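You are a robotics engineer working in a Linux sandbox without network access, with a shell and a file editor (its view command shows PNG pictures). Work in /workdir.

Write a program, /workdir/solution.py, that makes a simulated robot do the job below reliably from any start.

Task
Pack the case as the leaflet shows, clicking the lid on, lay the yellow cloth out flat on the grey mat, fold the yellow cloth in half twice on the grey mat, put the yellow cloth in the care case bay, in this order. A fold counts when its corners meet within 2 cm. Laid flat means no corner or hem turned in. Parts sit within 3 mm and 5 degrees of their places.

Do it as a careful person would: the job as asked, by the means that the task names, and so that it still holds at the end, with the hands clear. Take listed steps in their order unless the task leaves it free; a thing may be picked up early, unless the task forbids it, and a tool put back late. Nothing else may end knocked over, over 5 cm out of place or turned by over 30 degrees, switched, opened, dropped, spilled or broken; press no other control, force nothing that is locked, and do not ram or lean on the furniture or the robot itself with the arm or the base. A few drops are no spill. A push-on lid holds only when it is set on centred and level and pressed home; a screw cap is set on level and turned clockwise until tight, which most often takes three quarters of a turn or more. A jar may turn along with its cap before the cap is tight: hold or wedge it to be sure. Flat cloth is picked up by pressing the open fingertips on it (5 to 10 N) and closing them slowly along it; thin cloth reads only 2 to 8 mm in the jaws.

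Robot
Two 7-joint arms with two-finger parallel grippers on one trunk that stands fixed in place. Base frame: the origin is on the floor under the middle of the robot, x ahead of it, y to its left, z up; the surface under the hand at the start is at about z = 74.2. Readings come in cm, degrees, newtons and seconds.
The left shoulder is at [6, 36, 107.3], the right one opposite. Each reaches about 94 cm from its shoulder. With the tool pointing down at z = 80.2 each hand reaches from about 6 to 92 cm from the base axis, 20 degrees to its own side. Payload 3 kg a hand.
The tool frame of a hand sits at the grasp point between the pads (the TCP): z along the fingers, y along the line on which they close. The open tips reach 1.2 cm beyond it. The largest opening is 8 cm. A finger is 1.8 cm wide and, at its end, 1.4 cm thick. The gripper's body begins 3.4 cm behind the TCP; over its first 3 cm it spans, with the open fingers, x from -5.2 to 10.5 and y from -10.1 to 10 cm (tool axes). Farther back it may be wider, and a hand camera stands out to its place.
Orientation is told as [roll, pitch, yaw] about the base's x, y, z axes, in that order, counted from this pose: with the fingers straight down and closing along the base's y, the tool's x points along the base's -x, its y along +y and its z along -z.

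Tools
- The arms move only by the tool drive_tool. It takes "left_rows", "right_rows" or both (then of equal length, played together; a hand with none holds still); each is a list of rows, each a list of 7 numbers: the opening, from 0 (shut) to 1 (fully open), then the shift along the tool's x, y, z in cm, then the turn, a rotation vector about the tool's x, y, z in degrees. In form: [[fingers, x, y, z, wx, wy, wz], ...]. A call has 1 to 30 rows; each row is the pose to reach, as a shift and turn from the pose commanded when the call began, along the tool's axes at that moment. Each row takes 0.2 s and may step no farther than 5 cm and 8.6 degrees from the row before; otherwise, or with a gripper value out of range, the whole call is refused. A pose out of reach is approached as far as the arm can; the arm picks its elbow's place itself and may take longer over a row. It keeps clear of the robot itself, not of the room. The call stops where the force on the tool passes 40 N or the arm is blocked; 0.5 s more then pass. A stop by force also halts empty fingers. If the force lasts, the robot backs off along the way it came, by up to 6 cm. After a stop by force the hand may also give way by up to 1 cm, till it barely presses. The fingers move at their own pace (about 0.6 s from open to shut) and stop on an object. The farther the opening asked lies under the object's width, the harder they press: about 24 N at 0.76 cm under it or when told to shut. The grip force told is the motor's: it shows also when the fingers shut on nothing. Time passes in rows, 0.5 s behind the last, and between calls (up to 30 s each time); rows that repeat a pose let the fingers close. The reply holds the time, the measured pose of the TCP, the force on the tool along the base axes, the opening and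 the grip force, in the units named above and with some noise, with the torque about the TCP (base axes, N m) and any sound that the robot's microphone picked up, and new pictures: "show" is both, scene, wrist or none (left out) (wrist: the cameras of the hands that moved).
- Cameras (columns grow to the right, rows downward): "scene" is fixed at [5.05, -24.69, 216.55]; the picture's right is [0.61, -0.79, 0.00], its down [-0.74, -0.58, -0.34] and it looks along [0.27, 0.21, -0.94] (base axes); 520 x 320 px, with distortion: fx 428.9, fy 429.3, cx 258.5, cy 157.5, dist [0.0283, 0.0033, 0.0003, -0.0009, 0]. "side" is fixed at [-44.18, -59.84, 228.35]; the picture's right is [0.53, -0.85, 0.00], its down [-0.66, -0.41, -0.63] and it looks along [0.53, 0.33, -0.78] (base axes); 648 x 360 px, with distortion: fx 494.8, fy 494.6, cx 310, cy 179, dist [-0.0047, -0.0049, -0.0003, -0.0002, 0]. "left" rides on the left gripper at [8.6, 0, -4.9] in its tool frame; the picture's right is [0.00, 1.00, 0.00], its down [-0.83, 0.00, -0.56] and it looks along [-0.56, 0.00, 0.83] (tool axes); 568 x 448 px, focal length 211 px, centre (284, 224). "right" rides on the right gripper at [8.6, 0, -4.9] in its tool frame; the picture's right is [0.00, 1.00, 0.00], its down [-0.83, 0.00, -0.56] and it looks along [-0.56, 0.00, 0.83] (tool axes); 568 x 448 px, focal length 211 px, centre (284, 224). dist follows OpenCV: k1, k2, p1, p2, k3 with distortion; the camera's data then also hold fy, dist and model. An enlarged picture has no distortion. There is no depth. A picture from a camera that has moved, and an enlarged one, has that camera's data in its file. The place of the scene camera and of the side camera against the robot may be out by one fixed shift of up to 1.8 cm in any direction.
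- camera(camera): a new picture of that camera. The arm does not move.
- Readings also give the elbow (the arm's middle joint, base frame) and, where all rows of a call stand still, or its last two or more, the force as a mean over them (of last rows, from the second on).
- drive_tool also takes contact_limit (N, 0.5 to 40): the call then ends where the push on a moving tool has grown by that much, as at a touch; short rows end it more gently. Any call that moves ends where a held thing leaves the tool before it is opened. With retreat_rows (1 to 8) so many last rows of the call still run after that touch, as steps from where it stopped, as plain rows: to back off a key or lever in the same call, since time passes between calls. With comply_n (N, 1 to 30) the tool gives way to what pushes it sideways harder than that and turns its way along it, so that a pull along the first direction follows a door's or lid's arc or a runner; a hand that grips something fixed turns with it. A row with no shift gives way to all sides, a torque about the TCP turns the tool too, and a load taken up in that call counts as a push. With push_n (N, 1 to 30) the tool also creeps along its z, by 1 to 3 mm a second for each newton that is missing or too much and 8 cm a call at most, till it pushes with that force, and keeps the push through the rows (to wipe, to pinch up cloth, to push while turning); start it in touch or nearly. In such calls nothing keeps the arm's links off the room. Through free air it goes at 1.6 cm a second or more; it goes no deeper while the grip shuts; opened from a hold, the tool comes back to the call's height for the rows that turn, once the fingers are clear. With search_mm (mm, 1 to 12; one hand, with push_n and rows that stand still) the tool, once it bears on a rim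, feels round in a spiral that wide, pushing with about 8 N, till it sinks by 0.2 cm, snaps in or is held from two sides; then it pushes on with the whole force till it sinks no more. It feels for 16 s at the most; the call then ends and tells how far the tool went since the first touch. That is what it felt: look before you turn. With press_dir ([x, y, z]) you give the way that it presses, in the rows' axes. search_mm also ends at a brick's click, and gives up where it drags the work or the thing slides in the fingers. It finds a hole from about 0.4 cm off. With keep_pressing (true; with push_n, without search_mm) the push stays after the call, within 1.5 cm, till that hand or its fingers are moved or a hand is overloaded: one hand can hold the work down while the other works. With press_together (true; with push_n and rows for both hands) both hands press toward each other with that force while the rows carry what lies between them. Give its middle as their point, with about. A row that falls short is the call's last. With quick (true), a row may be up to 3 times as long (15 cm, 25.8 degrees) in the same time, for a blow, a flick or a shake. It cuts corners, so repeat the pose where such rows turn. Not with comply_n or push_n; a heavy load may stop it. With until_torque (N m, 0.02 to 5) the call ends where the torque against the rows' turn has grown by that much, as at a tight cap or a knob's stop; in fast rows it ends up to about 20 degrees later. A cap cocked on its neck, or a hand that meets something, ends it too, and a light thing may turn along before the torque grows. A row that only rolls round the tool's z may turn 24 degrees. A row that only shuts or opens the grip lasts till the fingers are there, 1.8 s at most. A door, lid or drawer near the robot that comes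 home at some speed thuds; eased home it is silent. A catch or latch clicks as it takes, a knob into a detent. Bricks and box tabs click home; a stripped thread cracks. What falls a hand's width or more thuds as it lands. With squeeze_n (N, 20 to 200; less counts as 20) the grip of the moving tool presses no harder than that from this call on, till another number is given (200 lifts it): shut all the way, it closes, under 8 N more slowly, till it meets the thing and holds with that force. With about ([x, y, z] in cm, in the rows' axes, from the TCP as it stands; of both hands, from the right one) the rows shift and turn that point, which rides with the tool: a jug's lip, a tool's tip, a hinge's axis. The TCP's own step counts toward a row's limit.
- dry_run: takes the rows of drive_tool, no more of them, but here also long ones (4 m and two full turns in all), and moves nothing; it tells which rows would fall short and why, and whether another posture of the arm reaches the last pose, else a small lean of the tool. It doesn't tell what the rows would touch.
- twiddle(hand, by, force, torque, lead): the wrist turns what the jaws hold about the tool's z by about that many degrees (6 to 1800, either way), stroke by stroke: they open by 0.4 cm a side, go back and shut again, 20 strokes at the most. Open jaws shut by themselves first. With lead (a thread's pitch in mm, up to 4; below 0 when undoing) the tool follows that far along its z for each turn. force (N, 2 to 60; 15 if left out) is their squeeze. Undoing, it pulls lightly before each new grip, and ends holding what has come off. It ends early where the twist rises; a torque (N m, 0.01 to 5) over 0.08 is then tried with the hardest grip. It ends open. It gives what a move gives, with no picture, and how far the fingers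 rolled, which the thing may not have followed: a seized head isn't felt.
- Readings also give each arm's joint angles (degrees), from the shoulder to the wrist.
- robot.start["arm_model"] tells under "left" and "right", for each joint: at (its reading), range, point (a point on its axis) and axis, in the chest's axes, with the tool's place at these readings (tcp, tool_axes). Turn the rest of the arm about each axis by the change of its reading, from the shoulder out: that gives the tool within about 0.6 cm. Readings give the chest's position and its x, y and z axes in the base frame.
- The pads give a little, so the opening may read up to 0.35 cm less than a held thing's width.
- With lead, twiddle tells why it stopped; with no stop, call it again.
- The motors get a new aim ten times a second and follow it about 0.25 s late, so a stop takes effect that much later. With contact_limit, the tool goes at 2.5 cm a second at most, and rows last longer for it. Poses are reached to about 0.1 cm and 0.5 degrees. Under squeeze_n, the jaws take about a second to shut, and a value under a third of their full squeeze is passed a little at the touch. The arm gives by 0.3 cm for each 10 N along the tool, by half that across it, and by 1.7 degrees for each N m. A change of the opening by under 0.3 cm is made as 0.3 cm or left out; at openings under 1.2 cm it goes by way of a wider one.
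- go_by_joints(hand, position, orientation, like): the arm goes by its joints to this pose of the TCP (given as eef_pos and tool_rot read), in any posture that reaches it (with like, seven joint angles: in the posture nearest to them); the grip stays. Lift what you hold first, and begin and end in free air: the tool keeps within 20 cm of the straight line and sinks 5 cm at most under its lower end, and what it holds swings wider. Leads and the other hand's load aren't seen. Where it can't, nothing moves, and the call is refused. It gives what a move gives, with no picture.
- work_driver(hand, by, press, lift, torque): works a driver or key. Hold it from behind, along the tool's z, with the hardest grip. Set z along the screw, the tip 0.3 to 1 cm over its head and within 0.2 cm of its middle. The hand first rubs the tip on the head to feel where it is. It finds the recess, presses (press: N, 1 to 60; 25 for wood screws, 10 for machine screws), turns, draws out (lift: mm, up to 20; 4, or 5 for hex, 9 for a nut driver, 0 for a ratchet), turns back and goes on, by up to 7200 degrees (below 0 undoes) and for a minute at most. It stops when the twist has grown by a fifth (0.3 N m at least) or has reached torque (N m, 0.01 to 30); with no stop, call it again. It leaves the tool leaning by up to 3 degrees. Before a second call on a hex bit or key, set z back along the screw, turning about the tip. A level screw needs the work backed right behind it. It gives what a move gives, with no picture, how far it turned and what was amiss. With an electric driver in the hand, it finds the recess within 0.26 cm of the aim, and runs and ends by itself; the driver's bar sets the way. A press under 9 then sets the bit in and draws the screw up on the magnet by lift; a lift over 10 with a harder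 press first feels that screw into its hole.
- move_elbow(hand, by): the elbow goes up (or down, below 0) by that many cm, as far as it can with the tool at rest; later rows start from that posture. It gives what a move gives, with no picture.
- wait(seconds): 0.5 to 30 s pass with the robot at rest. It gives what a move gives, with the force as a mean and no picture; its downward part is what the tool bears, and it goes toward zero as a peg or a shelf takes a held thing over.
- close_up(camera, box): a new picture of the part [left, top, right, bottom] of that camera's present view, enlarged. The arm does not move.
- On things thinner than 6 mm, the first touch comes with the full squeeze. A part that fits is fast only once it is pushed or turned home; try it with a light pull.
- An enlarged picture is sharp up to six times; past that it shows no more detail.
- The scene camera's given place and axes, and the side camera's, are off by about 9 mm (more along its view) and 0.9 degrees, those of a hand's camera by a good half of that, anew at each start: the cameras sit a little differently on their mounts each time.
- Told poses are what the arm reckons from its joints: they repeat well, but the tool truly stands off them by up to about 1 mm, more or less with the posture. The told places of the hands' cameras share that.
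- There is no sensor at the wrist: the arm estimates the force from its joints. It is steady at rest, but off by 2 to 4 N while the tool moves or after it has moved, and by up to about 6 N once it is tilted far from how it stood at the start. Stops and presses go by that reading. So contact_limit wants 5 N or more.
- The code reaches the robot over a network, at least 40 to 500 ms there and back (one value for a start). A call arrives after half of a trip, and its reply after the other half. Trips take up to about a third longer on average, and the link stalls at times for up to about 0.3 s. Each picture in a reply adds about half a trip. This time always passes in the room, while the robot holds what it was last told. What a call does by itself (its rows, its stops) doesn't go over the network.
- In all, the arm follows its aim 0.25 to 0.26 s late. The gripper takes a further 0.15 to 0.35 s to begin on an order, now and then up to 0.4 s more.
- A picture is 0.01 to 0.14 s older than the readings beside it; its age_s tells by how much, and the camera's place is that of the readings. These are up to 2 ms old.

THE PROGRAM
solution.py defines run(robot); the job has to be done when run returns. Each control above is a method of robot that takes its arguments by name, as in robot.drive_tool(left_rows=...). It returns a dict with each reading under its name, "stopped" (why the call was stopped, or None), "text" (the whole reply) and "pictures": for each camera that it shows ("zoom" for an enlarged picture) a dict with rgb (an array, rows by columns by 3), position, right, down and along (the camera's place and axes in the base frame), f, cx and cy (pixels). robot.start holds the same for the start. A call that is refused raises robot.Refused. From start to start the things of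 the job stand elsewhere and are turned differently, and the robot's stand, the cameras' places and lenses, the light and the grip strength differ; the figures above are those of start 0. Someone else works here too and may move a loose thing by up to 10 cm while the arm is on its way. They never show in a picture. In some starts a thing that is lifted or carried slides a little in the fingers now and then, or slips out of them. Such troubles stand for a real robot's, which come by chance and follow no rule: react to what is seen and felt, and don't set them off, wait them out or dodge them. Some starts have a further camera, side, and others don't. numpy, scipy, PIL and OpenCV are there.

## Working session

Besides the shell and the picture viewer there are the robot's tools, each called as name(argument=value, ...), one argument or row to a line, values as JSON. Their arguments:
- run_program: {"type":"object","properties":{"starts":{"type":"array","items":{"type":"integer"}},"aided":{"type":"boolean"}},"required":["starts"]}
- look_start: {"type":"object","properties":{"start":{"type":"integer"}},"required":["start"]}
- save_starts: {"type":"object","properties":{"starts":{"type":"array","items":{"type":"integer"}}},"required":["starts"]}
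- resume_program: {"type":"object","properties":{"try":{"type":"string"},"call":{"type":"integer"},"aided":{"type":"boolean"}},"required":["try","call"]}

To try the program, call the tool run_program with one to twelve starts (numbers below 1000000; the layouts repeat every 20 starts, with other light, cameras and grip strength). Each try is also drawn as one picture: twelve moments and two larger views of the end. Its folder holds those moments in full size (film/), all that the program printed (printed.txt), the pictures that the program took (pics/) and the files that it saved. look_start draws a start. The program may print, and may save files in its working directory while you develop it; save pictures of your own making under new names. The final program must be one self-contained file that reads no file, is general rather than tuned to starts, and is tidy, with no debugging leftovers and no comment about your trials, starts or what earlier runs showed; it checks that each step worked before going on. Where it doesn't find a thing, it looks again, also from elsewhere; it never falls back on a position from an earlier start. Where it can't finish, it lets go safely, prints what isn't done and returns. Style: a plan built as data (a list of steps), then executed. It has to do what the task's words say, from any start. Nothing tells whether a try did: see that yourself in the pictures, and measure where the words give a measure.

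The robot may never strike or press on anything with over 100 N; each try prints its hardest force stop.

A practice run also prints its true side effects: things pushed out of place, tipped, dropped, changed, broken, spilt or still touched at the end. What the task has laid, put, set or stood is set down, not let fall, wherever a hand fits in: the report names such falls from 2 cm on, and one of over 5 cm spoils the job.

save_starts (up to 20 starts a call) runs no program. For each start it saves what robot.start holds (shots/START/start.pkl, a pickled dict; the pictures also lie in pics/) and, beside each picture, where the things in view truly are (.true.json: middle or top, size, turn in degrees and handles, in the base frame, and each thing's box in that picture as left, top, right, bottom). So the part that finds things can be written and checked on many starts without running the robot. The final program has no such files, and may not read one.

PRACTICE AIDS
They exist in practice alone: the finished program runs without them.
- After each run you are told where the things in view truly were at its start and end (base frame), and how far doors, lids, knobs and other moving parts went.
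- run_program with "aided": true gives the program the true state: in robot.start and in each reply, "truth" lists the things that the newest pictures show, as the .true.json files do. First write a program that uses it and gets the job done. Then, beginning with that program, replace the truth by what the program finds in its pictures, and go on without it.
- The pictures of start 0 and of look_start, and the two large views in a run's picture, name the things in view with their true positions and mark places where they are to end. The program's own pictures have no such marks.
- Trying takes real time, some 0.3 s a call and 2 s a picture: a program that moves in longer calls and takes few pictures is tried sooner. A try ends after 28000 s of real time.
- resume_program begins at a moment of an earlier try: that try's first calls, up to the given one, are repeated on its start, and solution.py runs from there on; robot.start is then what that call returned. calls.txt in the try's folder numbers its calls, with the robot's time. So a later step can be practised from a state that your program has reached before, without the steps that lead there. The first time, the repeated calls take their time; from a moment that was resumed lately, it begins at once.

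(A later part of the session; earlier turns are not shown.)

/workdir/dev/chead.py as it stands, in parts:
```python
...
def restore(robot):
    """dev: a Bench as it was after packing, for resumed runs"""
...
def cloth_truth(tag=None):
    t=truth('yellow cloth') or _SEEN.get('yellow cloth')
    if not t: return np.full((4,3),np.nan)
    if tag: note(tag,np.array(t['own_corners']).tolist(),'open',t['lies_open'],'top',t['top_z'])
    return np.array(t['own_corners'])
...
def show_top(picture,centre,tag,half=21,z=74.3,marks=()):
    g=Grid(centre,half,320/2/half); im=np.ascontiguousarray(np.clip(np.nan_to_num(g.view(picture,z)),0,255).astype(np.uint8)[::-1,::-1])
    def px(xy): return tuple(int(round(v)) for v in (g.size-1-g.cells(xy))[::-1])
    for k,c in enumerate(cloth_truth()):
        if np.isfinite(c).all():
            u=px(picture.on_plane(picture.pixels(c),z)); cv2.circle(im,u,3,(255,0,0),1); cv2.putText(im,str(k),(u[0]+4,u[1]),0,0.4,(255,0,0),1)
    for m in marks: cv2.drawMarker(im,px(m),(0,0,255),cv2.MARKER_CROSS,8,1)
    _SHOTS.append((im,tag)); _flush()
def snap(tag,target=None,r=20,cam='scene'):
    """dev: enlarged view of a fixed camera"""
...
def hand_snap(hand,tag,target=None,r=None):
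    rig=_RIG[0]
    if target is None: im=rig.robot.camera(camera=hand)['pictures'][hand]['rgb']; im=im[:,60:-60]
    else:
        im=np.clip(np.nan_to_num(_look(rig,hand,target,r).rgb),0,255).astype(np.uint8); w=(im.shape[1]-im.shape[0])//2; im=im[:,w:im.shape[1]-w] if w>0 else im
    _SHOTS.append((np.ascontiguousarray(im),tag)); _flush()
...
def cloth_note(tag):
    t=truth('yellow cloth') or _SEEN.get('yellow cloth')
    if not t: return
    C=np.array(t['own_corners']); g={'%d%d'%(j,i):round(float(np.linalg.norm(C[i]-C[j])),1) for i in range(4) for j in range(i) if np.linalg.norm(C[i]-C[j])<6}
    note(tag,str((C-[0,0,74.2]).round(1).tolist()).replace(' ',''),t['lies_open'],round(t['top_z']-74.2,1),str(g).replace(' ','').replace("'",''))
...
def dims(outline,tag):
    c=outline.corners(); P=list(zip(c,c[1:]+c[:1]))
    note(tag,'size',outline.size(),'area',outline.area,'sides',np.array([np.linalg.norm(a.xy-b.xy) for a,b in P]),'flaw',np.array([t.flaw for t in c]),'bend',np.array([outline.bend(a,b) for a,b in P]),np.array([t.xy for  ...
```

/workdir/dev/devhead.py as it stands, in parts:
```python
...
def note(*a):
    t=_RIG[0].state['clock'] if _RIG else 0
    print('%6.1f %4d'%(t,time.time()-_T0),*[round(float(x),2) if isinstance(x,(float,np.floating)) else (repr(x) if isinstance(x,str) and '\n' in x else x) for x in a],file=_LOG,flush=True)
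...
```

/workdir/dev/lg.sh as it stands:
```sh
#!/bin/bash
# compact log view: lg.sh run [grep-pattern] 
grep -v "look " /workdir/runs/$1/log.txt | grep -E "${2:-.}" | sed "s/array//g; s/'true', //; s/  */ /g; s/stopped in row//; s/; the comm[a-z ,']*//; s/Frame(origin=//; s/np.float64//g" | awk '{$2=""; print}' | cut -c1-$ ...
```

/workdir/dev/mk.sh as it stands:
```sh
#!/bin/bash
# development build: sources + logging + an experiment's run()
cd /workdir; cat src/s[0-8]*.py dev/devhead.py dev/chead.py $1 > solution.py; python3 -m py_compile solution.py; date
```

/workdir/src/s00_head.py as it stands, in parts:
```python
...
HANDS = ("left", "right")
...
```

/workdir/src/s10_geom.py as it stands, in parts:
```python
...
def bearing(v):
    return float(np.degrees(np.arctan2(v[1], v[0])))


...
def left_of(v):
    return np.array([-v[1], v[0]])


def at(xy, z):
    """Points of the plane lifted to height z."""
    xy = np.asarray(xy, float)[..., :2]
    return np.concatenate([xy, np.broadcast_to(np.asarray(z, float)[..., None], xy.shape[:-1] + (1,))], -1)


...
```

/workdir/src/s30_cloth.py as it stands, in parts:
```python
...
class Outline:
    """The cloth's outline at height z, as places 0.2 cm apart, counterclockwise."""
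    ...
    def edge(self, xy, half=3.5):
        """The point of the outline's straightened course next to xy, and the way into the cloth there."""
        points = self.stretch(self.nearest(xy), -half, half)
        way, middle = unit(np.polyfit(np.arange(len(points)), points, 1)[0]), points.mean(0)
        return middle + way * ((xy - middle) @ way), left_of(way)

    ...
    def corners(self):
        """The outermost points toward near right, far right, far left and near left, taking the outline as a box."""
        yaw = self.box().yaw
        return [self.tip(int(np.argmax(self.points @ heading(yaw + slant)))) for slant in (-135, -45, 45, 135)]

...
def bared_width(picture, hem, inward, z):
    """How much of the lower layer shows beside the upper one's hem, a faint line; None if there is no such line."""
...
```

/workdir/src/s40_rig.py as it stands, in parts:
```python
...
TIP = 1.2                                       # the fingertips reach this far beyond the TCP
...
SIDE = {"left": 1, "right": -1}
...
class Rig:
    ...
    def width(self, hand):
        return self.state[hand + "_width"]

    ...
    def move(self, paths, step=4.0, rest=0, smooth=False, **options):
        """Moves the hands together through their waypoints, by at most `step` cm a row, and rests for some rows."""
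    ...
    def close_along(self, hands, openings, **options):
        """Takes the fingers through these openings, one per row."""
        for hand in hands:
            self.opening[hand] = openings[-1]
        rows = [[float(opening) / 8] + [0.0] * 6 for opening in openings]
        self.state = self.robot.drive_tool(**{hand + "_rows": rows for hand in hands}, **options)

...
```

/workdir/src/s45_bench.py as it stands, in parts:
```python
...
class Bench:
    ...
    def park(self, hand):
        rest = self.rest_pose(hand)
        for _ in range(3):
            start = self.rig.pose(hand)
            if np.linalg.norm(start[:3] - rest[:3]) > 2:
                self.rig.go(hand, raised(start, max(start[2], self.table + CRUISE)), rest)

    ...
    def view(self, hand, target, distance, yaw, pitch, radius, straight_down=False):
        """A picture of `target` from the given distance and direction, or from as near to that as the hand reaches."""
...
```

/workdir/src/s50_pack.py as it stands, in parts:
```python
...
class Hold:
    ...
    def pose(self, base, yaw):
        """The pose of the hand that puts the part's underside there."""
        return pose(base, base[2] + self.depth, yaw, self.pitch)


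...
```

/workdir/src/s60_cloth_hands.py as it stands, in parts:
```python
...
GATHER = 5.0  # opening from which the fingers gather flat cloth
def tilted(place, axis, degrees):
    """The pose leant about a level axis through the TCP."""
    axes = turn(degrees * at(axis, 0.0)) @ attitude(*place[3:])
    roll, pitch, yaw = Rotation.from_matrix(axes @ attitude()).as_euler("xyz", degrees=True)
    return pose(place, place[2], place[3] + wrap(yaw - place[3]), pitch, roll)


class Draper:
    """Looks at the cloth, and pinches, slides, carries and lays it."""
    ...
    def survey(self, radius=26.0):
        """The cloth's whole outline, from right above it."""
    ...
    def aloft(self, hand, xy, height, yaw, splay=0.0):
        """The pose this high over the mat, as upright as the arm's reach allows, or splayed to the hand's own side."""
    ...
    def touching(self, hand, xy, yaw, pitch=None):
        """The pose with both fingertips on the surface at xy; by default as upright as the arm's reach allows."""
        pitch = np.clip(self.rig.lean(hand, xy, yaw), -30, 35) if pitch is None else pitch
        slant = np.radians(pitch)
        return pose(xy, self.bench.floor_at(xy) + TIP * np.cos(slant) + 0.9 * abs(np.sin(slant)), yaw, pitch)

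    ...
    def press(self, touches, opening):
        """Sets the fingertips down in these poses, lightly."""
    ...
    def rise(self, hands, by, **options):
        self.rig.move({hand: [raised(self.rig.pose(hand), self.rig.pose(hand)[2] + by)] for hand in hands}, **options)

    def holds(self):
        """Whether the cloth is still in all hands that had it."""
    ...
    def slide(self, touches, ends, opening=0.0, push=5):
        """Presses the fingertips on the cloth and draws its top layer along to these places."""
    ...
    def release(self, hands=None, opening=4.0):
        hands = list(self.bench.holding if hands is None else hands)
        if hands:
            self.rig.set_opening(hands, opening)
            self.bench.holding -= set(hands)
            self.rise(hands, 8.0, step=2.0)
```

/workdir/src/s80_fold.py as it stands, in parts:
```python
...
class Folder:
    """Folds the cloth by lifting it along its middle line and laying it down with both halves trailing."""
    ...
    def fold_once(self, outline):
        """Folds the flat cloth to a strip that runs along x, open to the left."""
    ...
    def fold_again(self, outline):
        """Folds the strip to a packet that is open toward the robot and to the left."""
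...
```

```bash
cd /workdir; ls runs | tail -30; for s in 7 12 15 18 19; do echo == $s; dev/lg.sh 069_start$s 'STRIP|bared|pinch|hung|laid|PACKET|SQUARED|STOWED|aloft|squared' 230 | sed -n '/STRIP/,$p'; done
```

```text
062_start0
063_start0
064_start0
065_start0
066_start0
066_start1
066_start10
066_start11
066_start2
066_start3
066_start4
066_start5
066_start6
066_start7
066_start8
066_start9
067_start9
068_start9
069_start0
069_start11
069_start12
069_start13
069_start14
069_start15
069_start16
069_start17
069_start18
069_start19
069_start6
069_start7
== 7
774.4  STRIP size [30.04 14.82] area 437.65 sides [29.43 14.48 29.67 14.26] flaw [0.24 0.24 0.58 0.38] bend [0.24 0.19 0.25 0.18] [[36.3, -12.2], [65.7, -12.5], [66.1, 2.0], [36.4, 2.1]]
774.4  STRIP [[66.1,2.0,1.0],[36.5,2.1,0.3],[36.2,2.0,0.1],[65.7,1.5,0.1]] 0.53 1.0 {12:0.4,03:1.1}
783.2  bared 0.00 0.00 [[66.1,2.0,1.0],[36.5,2.1,0.3],[36.2,2.0,0.1],[65.7,1.5,0.1]] 0.53 1.0 {12:0.4,03:1.1}
793.3  bared 1.95 1.52 [[65.5,1.8,0.9],[37.1,1.5,0.3],[36.2,2.0,0.3],[65.7,1.5,0.3]] 0.52 1.7 {12:1.0,03:0.7}
811.0  pinch [('left', 0.43), ('right', 0.19)]
811.0  pinched [[64.0,1.8,0.9],[39.1,1.1,0.2],[38.8,2.1,0.1],[63.8,1.8,0.2]] 0.44 3.2 {12:1.0,03:0.7}
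816.9  hung [[41.9,-0.3,4.2],[37.7,-1.1,4.1],[37.7,-0.8,3.6],[40.8,-0.6,3.6]] 0.14 19.1 {01:4.3,02:4.3,12:0.6,03:1.3,13:3.2,23:3.1}
824.3  laid [[47.1,0.1,0.1],[43.0,0.8,0.1],[42.8,0.4,0.1],[46.0,-0.7,0.1]] 0.24 3.5 {01:4.2,02:4.3,12:0.4,03:1.4,13:3.4,23:3.4}
836.5  PACKET size [15.48 14.8 ] area 213.09 sides [13.09 13.94 13.98 14.39] flaw [0.09 3.38 1. 0.6 ] bend [0.41 1.79 0.31 0.39] [[42.9, -13.9], [55.9, -13.3], [56.8, 0.6], [42.9, 0.5]]
836.5  PACKET [[47.4,0.3,0.1],[42.7,0.7,0.1],[42.6,0.4,0.1],[46.1,-0.6,0.1]] 0.24 3.8 {01:4.7,02:4.8,12:0.3,03:1.6,13:3.6,23:3.6}
850.7  squared [[48.1,-0.3,0.1],[43.8,-0.5,0.1],[43.7,-0.8,0.1],[46.7,-1.1,0.1]] 0.25 3.7 {01:4.3,02:4.4,12:0.3,03:1.6,13:3.0,23:3.0}
856.7  SQUARED size [15.44 14.68] area 205.09 sides [13.23 13.81 13.64 13.42] flaw [0.41 3. 1.54 1.44] bend [0.56 1.64 0.62 0.5 ] [[43.4, -14.1], [56.6, -13.7], [57.6, 0.1], [43.9, -0.7]]
856.7  SQUARED [[48.1,-0.3,0.1],[43.8,-0.5,0.1],[43.7,-0.8,0.1],[46.7,-1.1,0.1]] 0.25 3.7 {01:4.3,02:4.4,12:0.3,03:1.6,13:3.0,23:3.0}
882.0  pinch [('right', 0.21)]
882.0  pinched [[48.1,-0.3,0.1],[43.4,-0.8,0.8],[44.1,-0.1,0.6],[46.8,-1.0,0.1]] 0.24 3.6 {01:4.8,02:4.0,12:1.0,03:1.5,13:3.5,23:2.9}
889.7  aloft [[45.5,-48.6,4.5],[48.8,-45.4,24.9],[49.8,-44.6,25.1],[44.2,-45.7,0.5]] 0.17 26.8 {12:1.3,03:5.1}
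895.6  laid [[46.3,-45.8,0.6],[38.0,-34.6,0.6],[38.8,-37.4,0.4],[44.2,-46.0,0.5]] 0.2 8.6 {12:2.9,03:2.1}
907.7  STOWED size [13.58 19.58] area 170.82 sides [11.67 17.55 4.62 18.62] flaw [2.41 2.13 6.45 0.37] bend [0.9 2.08 0.23 5.38] [[48.9, -50.3], [58.1, -43.1], [42.9, -34.3], [38.3, -35.0]]
907.7  STOWED [[46.3,-46.0,0.9],[38.1,-34.7,0.7],[39.0,-38.1,0.5],[44.2,-46.0,0.5]] 0.22 8.2 {12:3.5,03:2.1}
== 12
692.6  STRIP size [29.86 14.9 ] area 439.26 sides [29.13 14.49 29.42 14.26] flaw [0.23 0.23 0.26 0.64] bend [0.13 0.2 0.51 0.26] [[41.4, -22.8], [70.5, -22.8], [71.0, -8.3], [41.6, -8.5]]
692.6  STRIP [[41.5,-8.4,0.6],[70.7,-8.5,0.1],[71.1,-8.1,0.3],[41.9,-8.8,1.5]] 0.52 1.5 {12:0.6,03:1.1}
701.7  bared 0.00 0.00 [[41.5,-8.4,0.6],[70.7,-8.5,0.1],[71.1,-8.1,0.3],[41.9,-8.8,1.5]] 0.52 1.5 {12:0.6,03:1.1}
712.5  bared 1.95 1.49 [[41.5,-8.4,0.6],[70.7,-8.6,0.4],[70.4,-8.3,0.6],[42.5,-9.4,1.4]] 0.54 1.5 {12:0.5,03:1.6}
732.2  pinch [('left', 0.39), ('right', 0.21)]
732.2  pinched [[43.6,-7.9,0.4],[68.8,-8.4,0.5],[68.8,-8.5,0.6],[44.3,-9.6,1.5]] 0.44 3.3 {12:0.1,03:2.1}
738.1  hung [[43.4,-7.8,4.2],[47.3,-9.4,4.4],[47.3,-9.4,4.6],[42.0,-10.2,5.1]] 0.1 19.0 {01:4.2,02:4.2,12:0.2,03:2.9,13:5.4,23:5.4}
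744.9  laid [[48.3,-8.2,1.0],[48.8,-10.0,0.1],[51.4,-9.1,0.0],[48.2,-9.8,1.5]] 0.24 3.6 {01:2.1,02:3.4,12:2.8,03:1.7,13:1.5,23:3.6}
757.9  PACKET size [15.34 15.06] area 217.55 sides [14.56 14.39 13.64 14.24] flaw [0.52 0.68 0.9 1.32] bend [0.45 0.82 0.44 0.32] [[47.9, -22.4], [62.5, -22.6], [62.3, -8.2], [48.6, -8.2]]
757.9  PACKET [[48.4,-8.3,0.9],[48.9,-10.1,0.1],[51.4,-9.1,0.1],[48.3,-9.9,1.6]] 0.26 2.5 {01:2.0,02:3.2,12:2.7,03:1.7,13:1.6,23:3.5}
772.5  squared [[49.2,-8.9,0.4],[49.8,-10.8,0.1],[51.9,-9.4,0.1],[48.8,-10.9,2.3]] 0.25 2.5 {01:2.0,02:2.8,12:2.5,03:2.8,13:2.4,23:4.1}
778.5  SQUARED size [15.35 15.13] area 213.26 sides [14.7 14.41 12.46 13.97] flaw [0.31 1.02 0.9 2.17] bend [0.66 0.79 0.21 0.9 ] [[48.2, -22.8], [62.9, -22.7], [62.1, -8.3], [49.6, -8.9]]
778.5  SQUARED [[49.2,-8.9,0.4],[49.8,-10.8,0.1],[51.9,-9.4,0.1],[48.8,-10.9,2.3]] 0.25 2.5 {01:2.0,02:2.8,12:2.5,03:2.8,13:2.4,23:4.1}
813.2  pinch [('right', 0.34)]
813.2  pinched [[49.6,-9.5,1.2],[50.6,-10.5,0.8],[50.5,-10.3,0.9],[49.9,-9.9,2.2]] 0.23 4.4 {01:1.5,02:1.2,12:0.2,03:1.1,13:1.7,23:1.5}
821.2  aloft [[54.0,-56.0,25.6],[55.0,-57.0,25.1],[54.9,-56.8,25.3],[54.3,-56.4,26.6]] 0.14 28.5 {01:1.5,02:1.2,12:0.3,03:1.1,13:1.8,23:1.5}
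827.2  laid [[43.3,-45.3,1.3],[44.3,-46.2,0.9],[44.3,-46.0,1.0],[43.6,-45.6,2.3]] 0.2 5.5 {01:1.4,02:1.3,12:0.2,03:1.1,13:1.7,23:1.5}
840.9  STOWED size [15.09 14.88] area 204.27 sides [14.62 14.27 12.56 13.8 ] flaw [0.25 0.47 0.71 1.38] bend [0.62 0.52 0.34 0.63] [[45.5, -59.9], [58.8, -53.9], [51.6, -41.6], [40.3, -47.1]]
840.9  STOWED [[40.1,-47.1,0.6],[44.8,-46.3,0.6],[45.5,-44.6,0.5],[40.5,-48.5,1.7]] 0.25 3.1 {01:4.8,02:6.0,12:1.8,03:1.8,13:5.0}
== 15
592.6  STRIP size [29.82 15. ] area 440.91 sides [29.49 14.13 29.52 14.28] flaw [0.23 0.14 0.43 0.25] bend [0.2 0.11 0.64 0.22] [[41.3, -12.7], [70.8, -12.9], [70.9, 1.2], [41.4, 1.5]]
592.6  STRIP [[41.3,1.8,0.2],[41.3,1.7,0.1],[71.2,1.5,0.1],[70.8,1.6,0.1]] 0.52 0.6 {01:0.1,23:0.4}
600.6  bared 0.00 0.00 [[41.3,1.8,0.2],[41.3,1.7,0.1],[71.2,1.5,0.1],[70.8,1.6,0.1]] 0.52 0.6 {01:0.1,23:0.4}
610.0  bared 1.95 1.61 [[42.0,1.3,0.2],[41.3,1.7,0.1],[71.2,1.5,0.1],[70.3,0.5,0.2]] 0.52 1.4 {01:0.8,23:1.3}
628.6  pinch [('left', 0.32), ('right', 0.19)]
628.6  pinched [[43.5,1.4,0.2],[43.5,2.1,0.1],[68.9,1.8,0.1],[68.6,0.1,0.2]] 0.42 3.2 {01:0.7,23:1.7}
634.1  hung [[41.9,-0.5,4.5],[43.3,0.3,3.8],[45.6,-0.6,4.2],[46.8,-1.9,4.8]] 0.13 19.4 {01:1.8,02:3.7,12:2.5,03:5.1,13:4.3,23:1.9}
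640.4  laid [[47.8,0.7,0.2],[47.7,1.1,0.1],[50.4,-0.4,0.1],[51.0,-1.4,0.0]] 0.25 3.7 {01:0.4,02:2.8,12:3.1,03:3.8,13:4.1,23:1.2}
652.4  PACKET size [16.36 16.33] area 235.82 sides [15.96 13.51 15.18 14.02] flaw [0.54 0.46 2.22 0.29] bend [1.93 0.75 1.07 0.21] [[47.7, -13.1], [63.7, -13.0], [62.9, 0.4], [47.8, 1.0]]
652.4  PACKET [[47.5,1.0,0.1],[47.7,1.2,0.1],[50.5,-0.5,0.1],[51.1,-1.5,0.1]] 0.27 3.0 {01:0.3,02:3.4,12:3.3,03:4.4,13:4.3,23:1.2}
665.6  squared [[48.2,0.1,0.1],[48.3,0.5,0.1],[50.6,-0.8,0.1],[51.1,-1.5,0.1]] 0.27 3.1 {01:0.4,02:2.6,12:2.6,03:3.3,13:3.4,23:0.9}
671.3  SQUARED size [16.26 15.98] area 227.93 sides [15.86 13.59 14.17 14.01] flaw [0.54 0.49 2.01 0.54] bend [1.62 0.25 0.97 0.31] [[48.2, -13.8], [64.0, -13.0], [62.6, 0.6], [48.4, 0.2]]
671.3  SQUARED [[48.2,0.1,0.1],[48.3,0.5,0.1],[50.6,-0.8,0.1],[51.1,-1.5,0.1]] 0.27 3.1 {01:0.4,02:2.6,12:2.6,03:3.3,13:3.4,23:0.9}
700.5  pinch [('right', 0.25)]
700.5  pinched [[48.2,-0.2,0.9],[47.6,0.0,0.1],[50.5,-0.9,0.2],[51.1,-1.5,0.1]] 0.26 2.9 {01:1.0,02:2.5,12:3.0,03:3.3,13:3.8,23:0.9}
708.3  aloft [[53.5,-45.6,25.1],[53.8,-49.8,1.1],[52.4,-30.4,0.5],[53.6,-48.4,2.6]] 0.19 26.8 {13:2.1}
714.0  laid [[42.9,-34.8,0.8],[54.5,-51.7,0.5],[52.0,-30.0,0.5],[52.7,-47.9,0.5]] 0.29 6.8 {13:4.2}
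725.0  STOWED size [18.05 22.74] area 261.99 sides [14.95 11.35 16.97 20.78] flaw [4.02 4.82 6.26 6.38] bend [2.8 1.87 4.7 1.01] [[55.1, -51.9], [63.4, -39.4], [58.4, -29.2], [42.6, -35.3]]
725.0  STOWED [[42.4,-35.0,0.5],[54.5,-51.7,0.5],[52.0,-30.0,0.5],[52.7,-47.9,0.5]] 0.3 6.8 {13:4.2}
== 18
776.4  STRIP size [30.19 14.67] area 425.45 sides [29.52 12.87 29.16 14.17] flaw [0.29 0.73 0.84 0.23] bend [0.66 1.84 0.77 0.18] [[51.5, -7.8], [81.0, -6.8], [80.6, 6.1], [51.4, 6.3]]
776.4  STRIP [[51.1,6.6,0.1],[51.5,6.7,0.1],[80.9,6.3,0.2],[80.6,6.5,0.1]] 0.51 2.2 {01:0.4,23:0.4}
786.6  bared 0.00 0.00 [[51.1,6.6,0.1],[51.5,6.7,0.1],[80.9,6.3,0.2],[80.6,6.5,0.1]] 0.51 2.2 {01:0.4,23:0.4}
798.5  bared 1.95 1.31 [[51.1,6.7,0.1],[52.0,5.8,0.2],[80.5,5.8,0.4],[80.7,6.4,0.1]] 0.52 1.4 {01:1.3,23:0.7}
818.8  pinch [('left', 0.23), ('right', 0.17)]
818.8  pinched [[53.3,6.9,0.1],[53.5,5.4,0.2],[78.6,6.2,0.3],[78.7,7.0,0.1]] 0.45 2.8 {01:1.5,23:0.8}
825.2  hung [[53.6,7.3,4.1],[52.0,6.0,4.9],[55.7,5.6,4.5],[55.4,6.5,4.2]] 0.09 18.7 {01:2.2,02:2.7,12:3.7,03:2.0,13:3.5,23:1.0}
832.5  laid [[57.8,6.8,0.3],[57.7,5.7,0.3],[59.4,5.8,0.1],[58.6,6.1,0.2]] 0.23 3.4 {01:1.1,02:1.9,12:1.7,03:1.1,13:1.0,23:0.9}
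846.4  PACKET size [15.52 14.86] area 223.94 sides [14.68 13.83 14.6 14.39] flaw [0.25 0.57 0.85 0.38] bend [0.2 0.5 0.71 0.37] [[57.6, -7.7], [72.3, -8.4], [72.7, 5.4], [58.2, 6.7]]
846.4  PACKET [[58.0,6.9,0.3],[57.9,5.8,0.3],[59.7,5.9,0.1],[58.8,6.2,0.2]] 0.26 2.7 {01:1.1,02:2.0,12:1.8,03:1.1,13:1.0,23:1.0}
862.2  squared [[58.4,6.2,0.3],[58.2,5.5,0.3],[59.6,5.9,0.1],[58.8,6.0,0.2]] 0.26 2.4 {01:0.7,02:1.3,12:1.5,03:0.5,13:0.8,23:0.8}
868.7  SQUARED size [15.2 15. ] area 220.11 sides [14.47 14.01 14.01 14.16] flaw [0.4 0.42 0.88 0.43] bend [0.25 0.46 0.72 0.49] [[58.2, -8.2], [72.7, -8.3], [72.6, 5.7], [58.6, 6.0]]
868.7  SQUARED [[58.4,6.2,0.3],[58.2,5.5,0.3],[59.6,5.9,0.1],[58.8,6.0,0.2]] 0.26 2.4 {01:0.7,02:1.3,12:1.5,03:0.5,13:0.8,23:0.8}
900.2  pinch [('right', 0.42)]
900.2  pinched [[58.4,6.0,2.3],[59.0,5.1,1.7],[59.1,5.2,1.4],[58.4,5.5,0.9]] 0.22 3.9 {01:1.2,02:1.4,12:0.3,03:1.5,13:1.1,23:0.9}
908.6  aloft [[63.5,-40.3,26.5],[64.0,-41.1,25.9],[64.2,-41.0,25.6],[63.5,-40.7,25.1]] 0.15 28.1 {01:1.1,02:1.3,12:0.4,03:1.5,13:1.0,23:0.9}
914.7  laid [[52.5,-29.8,2.3],[53.0,-30.6,1.8],[53.2,-30.6,1.5],[52.5,-30.2,1.0]] 0.19 4.8 {01:1.1,02:1.3,12:0.4,03:1.4,13:1.0,23:0.9}
926.2  STOWED size [14.78 14.45] area 169.39 sides [14.4 14.25 9.89 12.54] flaw [0.32 0.45 1.8 1.8 ] bend [0.89 1.11 0.41 1.89] [[51.7, -42.0], [66.0, -43.6], [62.5, -29.8], [52.6, -29.5]]
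926.2  STOWED [[52.3,-29.5,1.8],[52.4,-29.9,1.9],[52.5,-30.9,0.5],[52.3,-30.4,0.6]] 0.21 4.5 {01:0.4,02:1.9,12:1.7,03:1.5,13:1.4,23:0.5}
== 19
664.3  STRIP size [29.99 14.9 ] area 435.16 sides [29.69 14.08 29.43 14.41] flaw [0.27 0.28 0.22 0.33] bend [0.31 0.13 0.61 0.2 ] [[41.1, -12.8], [70.8, -12.7], [70.7, 1.4], [41.3, 1.6]]
664.3  STRIP [[70.6,1.5,1.0],[70.5,1.5,0.9],[41.0,1.7,0.2],[41.4,1.5,0.2]] 0.52 1.6 {01:0.1,23:0.4}
673.0  bared 0.00 0.00 [[70.6,1.5,1.0],[70.5,1.5,0.9],[41.0,1.7,0.2],[41.4,1.5,0.2]] 0.52 1.6 {01:0.1,23:0.4}
682.7  bared 1.95 1.55 [[70.1,0.8,1.4],[69.9,0.9,1.4],[41.0,1.7,0.2],[42.0,1.1,0.2]] 0.52 1.6 {01:0.2,23:1.2}
699.5  pinch [('left', 0.35), ('right', 0.48)]
699.5  pinched [[68.5,1.2,0.9],[68.3,1.7,1.2],[43.2,2.1,0.2],[43.9,0.7,0.2]] 0.45 3.5 {01:0.6,23:1.6}
705.1  hung [[45.8,0.9,4.8],[46.1,0.9,4.3],[43.3,1.0,3.9],[43.2,-1.0,4.7]] 0.11 19.1 {01:0.6,02:2.7,12:2.8,03:3.2,13:3.5,23:2.2}
711.4  laid [[49.5,0.3,0.1],[48.5,0.6,0.1],[47.7,1.8,0.4],[48.0,0.1,0.3]] 0.23 3.9 {01:1.0,02:2.4,12:1.5,03:1.5,13:0.7,23:1.7}
722.0  PACKET size [15.21 15.45] area 218.56 sides [14.37 13.41 14.47 14.23] flaw [0.86 0.29 2.26 0.24] bend [0.56 0.67 1.22 0.33] [[46.7, -12.3], [61.1, -13.1], [62.2, 0.3], [47.9, 1.9]]
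722.0  PACKET [[49.5,0.3,0.1],[48.4,0.7,0.1],[47.6,2.0,0.3],[47.8,0.3,0.2]] 0.27 2.8 {01:1.2,02:2.6,12:1.5,03:1.7,13:0.7,23:1.7}
735.1  squared [[49.9,0.1,0.1],[48.8,0.3,0.1],[48.1,0.8,0.4],[48.0,0.0,0.3]] 0.26 2.9 {01:1.1,02:2.0,12:0.9,03:1.9,13:0.9,23:0.8}
740.9  SQUARED size [15.39 15.24] area 214.37 sides [14.84 13.43 14.04 13.44] flaw [0.9 0.41 2.05 0.5 ] bend [0.43 0.44 1.31 0.26] [[47.0, -12.6], [61.8, -13.3], [62.4, 0.1], [48.4, 0.8]]
740.9  SQUARED [[49.9,0.1,0.1],[48.8,0.3,0.1],[48.1,0.8,0.4],[48.0,0.0,0.3]] 0.26 2.9 {01:1.1,02:2.0,12:0.9,03:1.9,13:0.9,23:0.8}
774.9  pinch [('right', 0.35)]
774.9  pinched [[50.3,-0.2,0.1],[49.3,0.2,0.8],[48.7,0.7,2.1],[49.3,0.0,2.8]] 0.23 4.5 {01:1.3,02:2.7,12:1.5,03:2.9,13:2.0,23:1.2}
782.4  aloft [[52.1,-42.9,4.2],[54.7,-46.1,24.8],[54.1,-45.6,26.1],[54.7,-46.3,26.8]] 0.14 28.4 {12:1.5,13:2.0,23:1.2}
788.2  laid [[50.6,-43.3,0.5],[43.5,-35.3,0.9],[42.9,-34.9,2.1],[43.5,-35.6,2.9]] 0.18 5.8 {12:1.4,13:2.0,23:1.2}
804.2  STOWED size [20.2 11.86] area 164.88 sides [18.69 7.69 18.66 2.29] flaw [1.35 1.82 0.83 4.12] bend [4.63 0.59 2.61 0.16] [[42.7, -35.0], [54.8, -49.3], [60.6, -44.2], [44.8, -34.2]]
804.2  STOWED [[50.6,-43.3,0.5],[44.1,-35.8,0.4],[42.3,-35.3,0.7],[42.6,-35.6,1.4]] 0.2 5.7 {12:1.9,13:1.8,23:0.8}
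```

```bash
cd /workdir; cat start0/pics/000_scene.true.json 2>/dev/null | head -50; ls start0 start0/pics shots/0 runs/069_start18 runs/069_start18/film
```

```text
runs/069_start18:
bench.pkl
calls.txt
film
film.png
log.txt
look001.pkl
look002.pkl
look003.pkl
look004.pkl
look005.pkl
look006.pkl
look007.pkl
look008.pkl
look009.pkl
look010.pkl
look011.pkl
look012.pkl
look013.pkl
look014.pkl
look015.pkl
look016.pkl
look017.pkl
look018.pkl
look019.pkl
look020.pkl
look021.pkl
look022.pkl
look023.pkl
look024.pkl
look025.pkl
look026.pkl
look027.pkl
look028.pkl
look029.pkl
look030.pkl
look031.pkl
look032.pkl
look033.pkl
look034.pkl
look035.pkl
look036.pkl
look037.pkl
look038.pkl
look039.pkl
look040.pkl
look041.pkl
look042.pkl
look043.pkl
look044.pkl
look045.pkl
look046.pkl
look047.pkl
look048.pkl
look049.pkl
look050.pkl
look051.pkl
look052.pkl
look053.pkl
look054.pkl
look055.pkl
look056.pkl
look057.pkl
look058.pkl
look059.pkl
look060.pkl
look061.pkl
look062.pkl
look063.pkl
look064.pkl
look065.pkl
look066.pkl
look067.pkl
look068.pkl
look069.pkl
look070.pkl
look071.pkl
pics
printed.txt
shots.png
solution.py

runs/069_start18/film:
00_0s.png
01_41s.png
02_74s.png
03_122s.png
04_177s.png
05_223s.png
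06_312s.png
07_389s.png
08_540s.png
09_747s.png
10_830s.png
11_927s.png

shots/0:
pics
start.pkl

start0:
pics

start0/pics:
000_left.json
000_left.png
000_right.json
000_right.png
000_scene.json
000_scene.png
000_side.json
000_side.png
```

View /workdir/runs/069_start18/film.png

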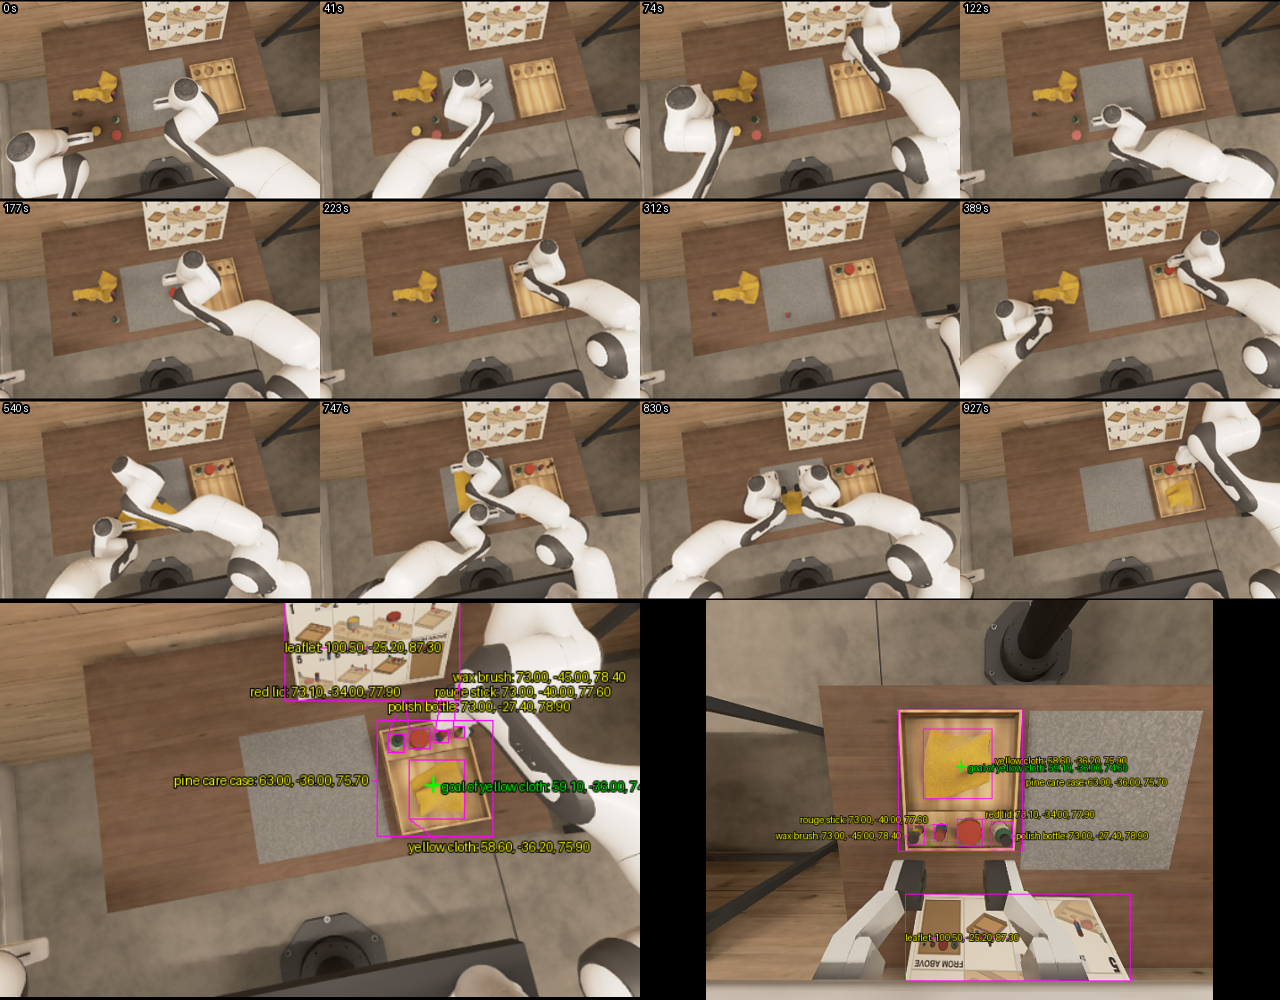

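```bash
cd /workdir; cat runs/069_start18/printed.txt | tail -20; python3 - <<'E'
import json,glob
for f in sorted(glob.glob('shots/0/pics/*.true.json'))[:1]:
    d=json.load(open(f))
    for t in (d if isinstance(d,list) else d.get('things',d)):
        if 'cloth' in t['name'] or 'case' in t['name']: print(t)
E
```

```text
{'name': 'yellow cloth', 'centre': [58.6, 31.5, 75.8], 'corners': [[49.2, 24.4, 74.6], [62.1, 17.9, 74.3], [69.1, 23.7, 74.1], [56.3, 44.0, 76.7]], 'top_z': 79.9, 'own_corners': [[55.6, 42.4, 74.1], [55.5, 33.3, 74.1], [69.1, 23.7, 74.1], [48.5, 27.6, 74.1]], 'lies_open': 0.3, 'box': [152, 98, 308, 215]}
{'name': 'care case bay', 'top': [44.1, -36.0, 74.6], 'size': [22.6, 19.6], 'yaw': -90.0}
{'name': 'pine care case', 'centre': [48.0, -36.0, 75.7], 'size': [24.0, 29.0, 3.4], 'yaw': -90.0, 'tilt': 0, 'foot_top_z': [74.0, 77.4]}
```

```bash
cd /workdir; cat > dev/c5.py <<'E'
TRY='066_start9'
def run(robot):
    bench=restore(robot); dr=Draper(bench); f=Folder(dr); rig=bench.rig; dr.last_seen=bench.mat.origin
    o=dr.survey(); dims(o,'FLAT'); f.fold_once(o); o=dr.survey(20); dims(o,'STRIP')
    def trials(end,way,yaws,splay,*a):
        apart=(rig.pose('left')-rig.pose('right'))[:2]; off=left_of(way)*np.linalg.norm(apart)/2
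        end=np.array([min(bench.mat.origin[0]+13,65),end[1]]); note('end',end)
        def st(short,h,roll=0.): return {hand:tilted(dr.aloft(hand,end-short*way+SIDE[hand]*off,h,yaws[hand],splay),left_of(way),roll) for hand in HANDS}
        def path(P,step=2.):
            S=[st(*p) for p in P]; r=rig.move({h:[s[h] for s in S] for h in HANDS},step=step,smooth=True,rest=2); return r
        def arc(tow,roll=0,low=2.4,L=14.2,a0=0): return [(L*(1-np.sin(np.radians(a)))+tow*(1-a/90),low+(L-low)*np.cos(np.radians(a)),roll*a/90) for a in (0,15,30,45,60,75,90)]
        T=[('arc6',arc(6),2.),('arc9',arc(9),2.),('arc6 roll-20',arc(6,-20,3.),2.),('old',[(15.5,18.2),(13.5,14.7),(4,5.4),(0,2.4)],2.5),('arc6 fast',arc(6),4.8),('arc6 low',arc(6,0,1.7),2.),('arc6',arc(6),2.)]
        path([(10,10)])
        for name,P,step in T:
            path([(P[0][0],18.2)],3.); cloth_note('   hung'); 
            if name=='arc6': snap('hung',r=14,cam='scene')
            path(P,step); cloth_note('LAID '+name); note([rig.width(h) for h in HANDS],rig.pose('left'))
            if not dr.holds(): return False
            if name!=T[-1][0] or P is not T[-1][1]: path([(6,11)],3.)
        dr.release(); dr.last_seen=end-7*way; return True
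    f.lay_folded=trials
    f.fold_again(o); o=dr.survey(14); dims(o,'PACKET')
E
dev/mk.sh dev/c5.py
```

```text
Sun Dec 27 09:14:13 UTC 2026
```

resume_program(
  try="066_start9",
  call=367,
  aided=true,
)

```text
start 9: the program ran to its end; ended at 937 s after 70 calls; force stops 0; side effects: none; picture: runs/070_start9/film.png
truly, at the start (base frame, cm): polish bottle middle [40.4, 23.8, 78.4], turned 100.0 degrees; wax tin middle [47.0, 28.5, 75.8], turned -73.0 degrees; rouge stick middle [34.4, 29.4, 77.0], turned -168.0 degrees; wax brush middle [43.3, 14.0, 77.8], turned 32.0 degrees; red lid middle [34.7, 15.5, 74.6], turned -28.0 degrees; yellow cloth middle [60.4, 25.2, 75.9], its own corners [[56.3, 37.2, 74.6], [55.5, 27.4, 74.9], [69.6, 20.4, 74.1], [68.9, 21.9, 74.1]], 23% lying open; grey mat top [51.0, -8.5, 74.2], turned -90.0 degrees; care case bay top [44.1, -41.0, 74.6], turned -90.0 degrees; leaflet middle [79.9, -34.2, 87.3], turned -104.0 degrees; pine care case middle [48.0, -41.0, 75.7], turned -90.0 degrees
truly, at the end (base frame, cm): polish bottle middle [58.0, -32.4, 78.9], turned 100.0 degrees; wax tin middle [58.1, -38.9, 76.4], turned 67.0 degrees; rouge stick middle [58.0, -45.0, 77.6], turned -169.0 degrees; wax brush middle [58.0, -49.9, 78.4], turned 31.0 degrees; red lid middle [58.1, -38.9, 77.9], turned -48.0 degrees; yellow cloth middle [58.7, -5.9, 74.7], its own corners [[51.1, 1.0, 74.6], [53.0, -0.8, 76.2], [53.7, 1.6, 74.3], [51.2, 0.7, 74.5]], 26% lying open; grey mat top [51.0, -8.5, 74.2], turned -90.0 degrees; care case bay top [44.1, -41.0, 74.6], turned -90.0 degrees; leaflet middle [79.9, -34.2, 87.3], turned -104.0 degrees
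```

```bash
cd /workdir; dev/lg.sh 070_start9 . 220 | grep -v press
```

```text
782.2  restored 066_start9 ([51.12, -8.55]), yaw=0.0)
783.4  FLAT size [29.68 29.63] area 866.71 sides [28.94 28.97 28.36 28.51] flaw [0.28 0.81 0.48 0.7 ] bend [0.31 0.5 0.55 0.61] [[37.4, -21.2], [66.4, -21.6], [66.7, 7.3], [38.3, 7.2]]
783.4  FLAT [[37.2,-21.6,0.1],[38.3,6.8,1.4],[66.9,7.7,0.1],[66.6,-21.8,0.3]] 1.0 1.4 {}
803.8  pinch [('left', 0.2), ('right', 0.2)]
803.8  pinched [[37.3,-19.7,0.1],[38.2,4.6,1.4],[66.9,5.4,0.1],[66.7,-19.7,0.3]] 0.86 2.5 {}
809.4  hung [[36.2,4.3,3.9],[37.7,6.4,4.9],[65.7,4.3,4.3],[65.4,4.2,4.1]] 0.09 18.8 {01:2.8,23:0.4}
809.4  [(0.2, ([-2. , 0.4, -1.6])), (0.2, ([-0.1, -0.4, -0.6]))]
815.7  laid [[36.2,1.5,0.1],[37.2,0.9,1.6],[65.8,1.4,0.1],[65.5,1.3,0.1]] 0.5 2.8 {01:1.9,23:0.3}
825.0  STRIP size [30.36 14.98] area 440.11 sides [30.05 14.21 29.12 14.06] flaw [0.55 0.53 0.61 0.78] bend [0.16 0.39 0.72 0.19] [[36.1, -12.7], [66.1, -13.1], [65.6, 1.1], [36.5, 1.4]]
825.0  STRIP [[36.2,1.5,0.1],[37.2,0.9,1.6],[65.7,1.4,0.1],[65.5,1.3,0.1]] 0.52 1.6 {01:1.9,23:0.2}
833.5  line 1.21 1.19
833.5  bared 0.00 0.00 [[36.2,1.5,0.1],[37.2,0.9,1.6],[65.7,1.4,0.1],[65.5,1.3,0.1]] 0.52 1.6 {01:1.9,23:0.2}
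843.1  line 7.01 1.19
843.1  bared 1.95 1.19 [[36.2,1.5,0.1],[37.9,-0.1,1.7],[65.4,0.7,0.5],[65.5,1.2,0.3]] 0.53 1.7 {01:2.8,23:0.5}
860.2  pinch [('left', 0.3), ('right', 0.18)]
860.2  pinched [[38.5,1.8,0.1],[39.6,-0.4,1.6],[63.4,1.0,0.5],[63.6,1.6,0.1]] 0.45 3.4 {01:2.9,23:0.7}
860.2  end [64.12 -5.55]
865.4  hung [[42.4,1.4,4.2],[39.9,-0.7,5.8],[44.9,0.8,4.8],[44.8,1.4,4.0]] 0.09 18.9 {01:3.6,02:2.6,12:5.3,03:2.4,13:5.6,23:1.0}
870.2  LAID arc6 [[51.4,1.6,0.3],[52.4,-0.4,1.9],[53.9,1.8,0.1],[52.0,1.7,0.3]] 0.24 3.3 {01:2.7,02:2.5,12:3.2,03:0.6,13:2.7,23:1.9}
870.2  [0.3, 0.18] [ 64.19 0.26 76.88 -90. -13.1 0.3 ]
875.6  hung [[39.6,1.4,4.1],[37.8,-0.6,5.6],[42.0,1.2,4.9],[41.7,1.3,3.8]] 0.09 19.0 {01:3.1,02:2.5,12:4.6,03:2.1,13:4.7,23:1.1}
880.4  LAID arc9 [[51.4,1.5,0.5],[52.5,-0.5,1.8],[53.4,1.5,0.1],[51.3,1.2,0.4]] 0.24 3.3 {01:2.6,02:2.0,12:2.8,03:0.3,13:2.5,23:2.1}
880.4  [0.31, 0.18] [ 64.15 0.26 76.91 -90. -12.7 0.3 ]
885.6  hung [[42.0,1.5,4.1],[40.5,-0.5,5.7],[44.6,1.1,4.7],[44.1,1.2,3.7]] 0.09 18.9 {01:3.0,02:2.7,12:4.5,03:2.2,13:4.5,23:1.1}
890.2  LAID arc6 roll-20 [[52.1,1.1,0.4],[53.2,-0.8,1.8],[54.1,0.9,0.1],[52.0,0.5,0.2]] 0.23 3.9 {01:2.6,02:2.0,12:2.6,03:0.6,13:2.4,23:2.1}
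890.2  [0.3, 0.18] [ 64.11 0.28 77.21 -94.6 -12. 20.4 ]
895.0  hung [[46.9,1.1,3.8],[45.0,-0.8,5.7],[49.5,0.8,4.7],[48.9,0.8,3.5]] 0.1 18.9 {01:3.3,02:2.8,12:4.9,03:2.0,13:4.8,23:1.3}
898.4  LAID old [[51.3,0.8,0.2],[52.3,-0.8,1.8],[53.4,0.8,0.1],[51.8,0.1,0.2]] 0.24 3.5 {01:2.5,02:2.1,12:2.6,03:0.9,13:1.9,23:1.7}
898.4  [0.31, 0.18] [ 64.11 0.17 76.83 -90.3 -13. 0.1 ]
903.5  hung [[41.9,0.4,4.0],[40.5,-1.1,5.6],[44.1,0.8,4.9],[43.7,0.3,3.6]] 0.1 19.0 {01:2.6,02:2.4,12:4.1,03:1.8,13:4.0,23:1.4}
906.5  LAID arc6 fast [[51.2,1.1,0.3],[52.6,-0.6,1.9],[53.3,1.2,0.1],[51.0,0.5,0.3]] 0.24 3.4 {01:2.7,02:2.1,12:2.6,03:0.6,13:2.5,23:2.4}
906.5  [0.32, 0.18] [ 64.12 0.23 76.76 -90. -13.3 0.1 ]
911.7  hung [[41.8,1.0,3.8],[40.9,-0.8,5.7],[44.8,1.3,5.0],[44.1,1.0,3.5]] 0.09 19.0 {01:2.8,02:3.2,12:4.5,03:2.3,13:4.3,23:1.7}
916.3  LAID arc6 low [[51.1,0.9,0.4],[52.8,-0.9,2.0],[53.3,1.4,0.1],[51.0,0.6,0.3]] 0.24 3.1 {01:2.9,02:2.3,12:3.0,03:0.3,13:2.9,23:2.4}
916.3  [0.37, 0.18] [ 64.14 0.09 76.38 -90.1 -13.4 0.1 ]
921.5  hung [[41.6,0.5,3.5],[40.9,-1.1,5.6],[44.4,1.3,5.3],[43.5,0.7,3.3]] 0.1 19.1 {01:2.7,02:3.4,12:4.3,03:1.9,13:3.9,23:2.3}
926.2  LAID arc6 [[51.1,0.9,0.4],[53.1,-0.8,2.0],[53.7,1.6,0.1],[51.2,0.6,0.3]] 0.23 3.5 {01:3.1,02:2.7,12:3.1,03:0.3,13:2.9,23:2.7}
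926.2  [0.31, 0.18] [ 64.14 0.18 76.75 -90.3 -12.9 0.3 ]
937.0  PACKET size [15.58 15.04] area 216.79 sides [13.48 13.75 15.12 14.31] flaw [ 0.26 19.98 0.91 0.85] bend [1.19 0.82 0.73 0.31] [[51.8, -13.4], [65.2, -13.3], [66.5, 0.4], [51.4, 0.9]]
937.0  PACKET [[51.1,1.0,0.4],[53.0,-0.8,2.0],[53.7,1.6,0.1],[51.2,0.7,0.3]] 0.26 2.5 {01:3.1,02:2.7,12:3.1,03:0.3,13:2.9,23:2.7}
```

View /workdir/runs/070_start9/shots.png

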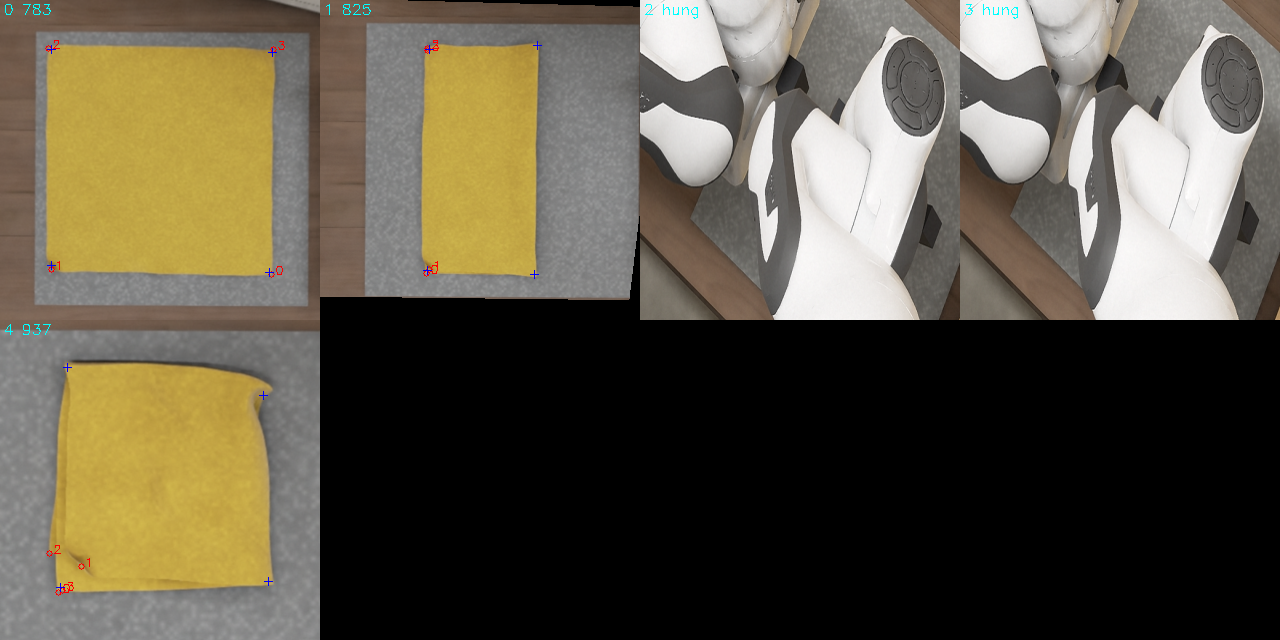

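```bash
cd /workdir; cat > dev/c6.py <<'E'
TRY='066_start9'
def run(robot):
    bench=restore(robot); dr=Draper(bench); f=Folder(dr); rig=bench.rig; dr.last_seen=bench.mat.origin
    o=dr.survey(); f.fold_once(o); o=dr.survey(20); dims(o,'STRIP')
    nr,fr,fl,nl=(c.xy for c in o.corners()); hem,inward=o.edge((nl+fl)/2); z=bench.mat_top+.15; yaw=bearing(inward)
    bench.park('right')
    def measure(hem):
        p=bench.view('left',at(hem,z),13,yaw,10,6,straight_down=True); hem=Outline(p,hem,z,8).edge(hem)[0]
        show_top(p,hem,'hem',5); b=bared_width(p,hem,inward,z); note('hem',hem,b); return hem,b
    def trial(hem,splay,cover,push=7):
        heel=0.9*np.cos(np.radians(splay))-TIP*np.sin(np.radians(splay))
        C0=cloth_truth(); t=dr.touching('left',hem+(cover+heel)*inward,yaw,-splay)
        dr.press({'left':t},GATHER); rig.close_along(['left'],[*np.linspace(5,2.6,5),2.6,2.6],push_n=push)
        C1=cloth_truth(); note('TRIAL',splay,cover,push,'moved',(C1-C0)[:,0]); hand_snap('left','%d %.2f'%(splay,cover),rig.pose('left')[:3]-[0,0,1],5)
        rig.close_along(['left'],[*np.linspace(2.6,5,5),5,5],push_n=push); dr.rise(['left'],6.,step=2.5); cloth_note('  undone')
    hem,b=measure(hem)
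    trial(hem,30,0.1)
    for sh in (0.8,0.7):
        hem,b=measure(hem); start=hem+2.6*inward
        dr.slide({'left':dr.touching('left',start,yaw)},{'left':start+sh*inward},GATHER); cloth_note('slid')
        hem,b=measure(hem); trial(hem,30,0.15)
E
dev/mk.sh dev/c6.py
```

```text
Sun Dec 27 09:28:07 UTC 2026
```

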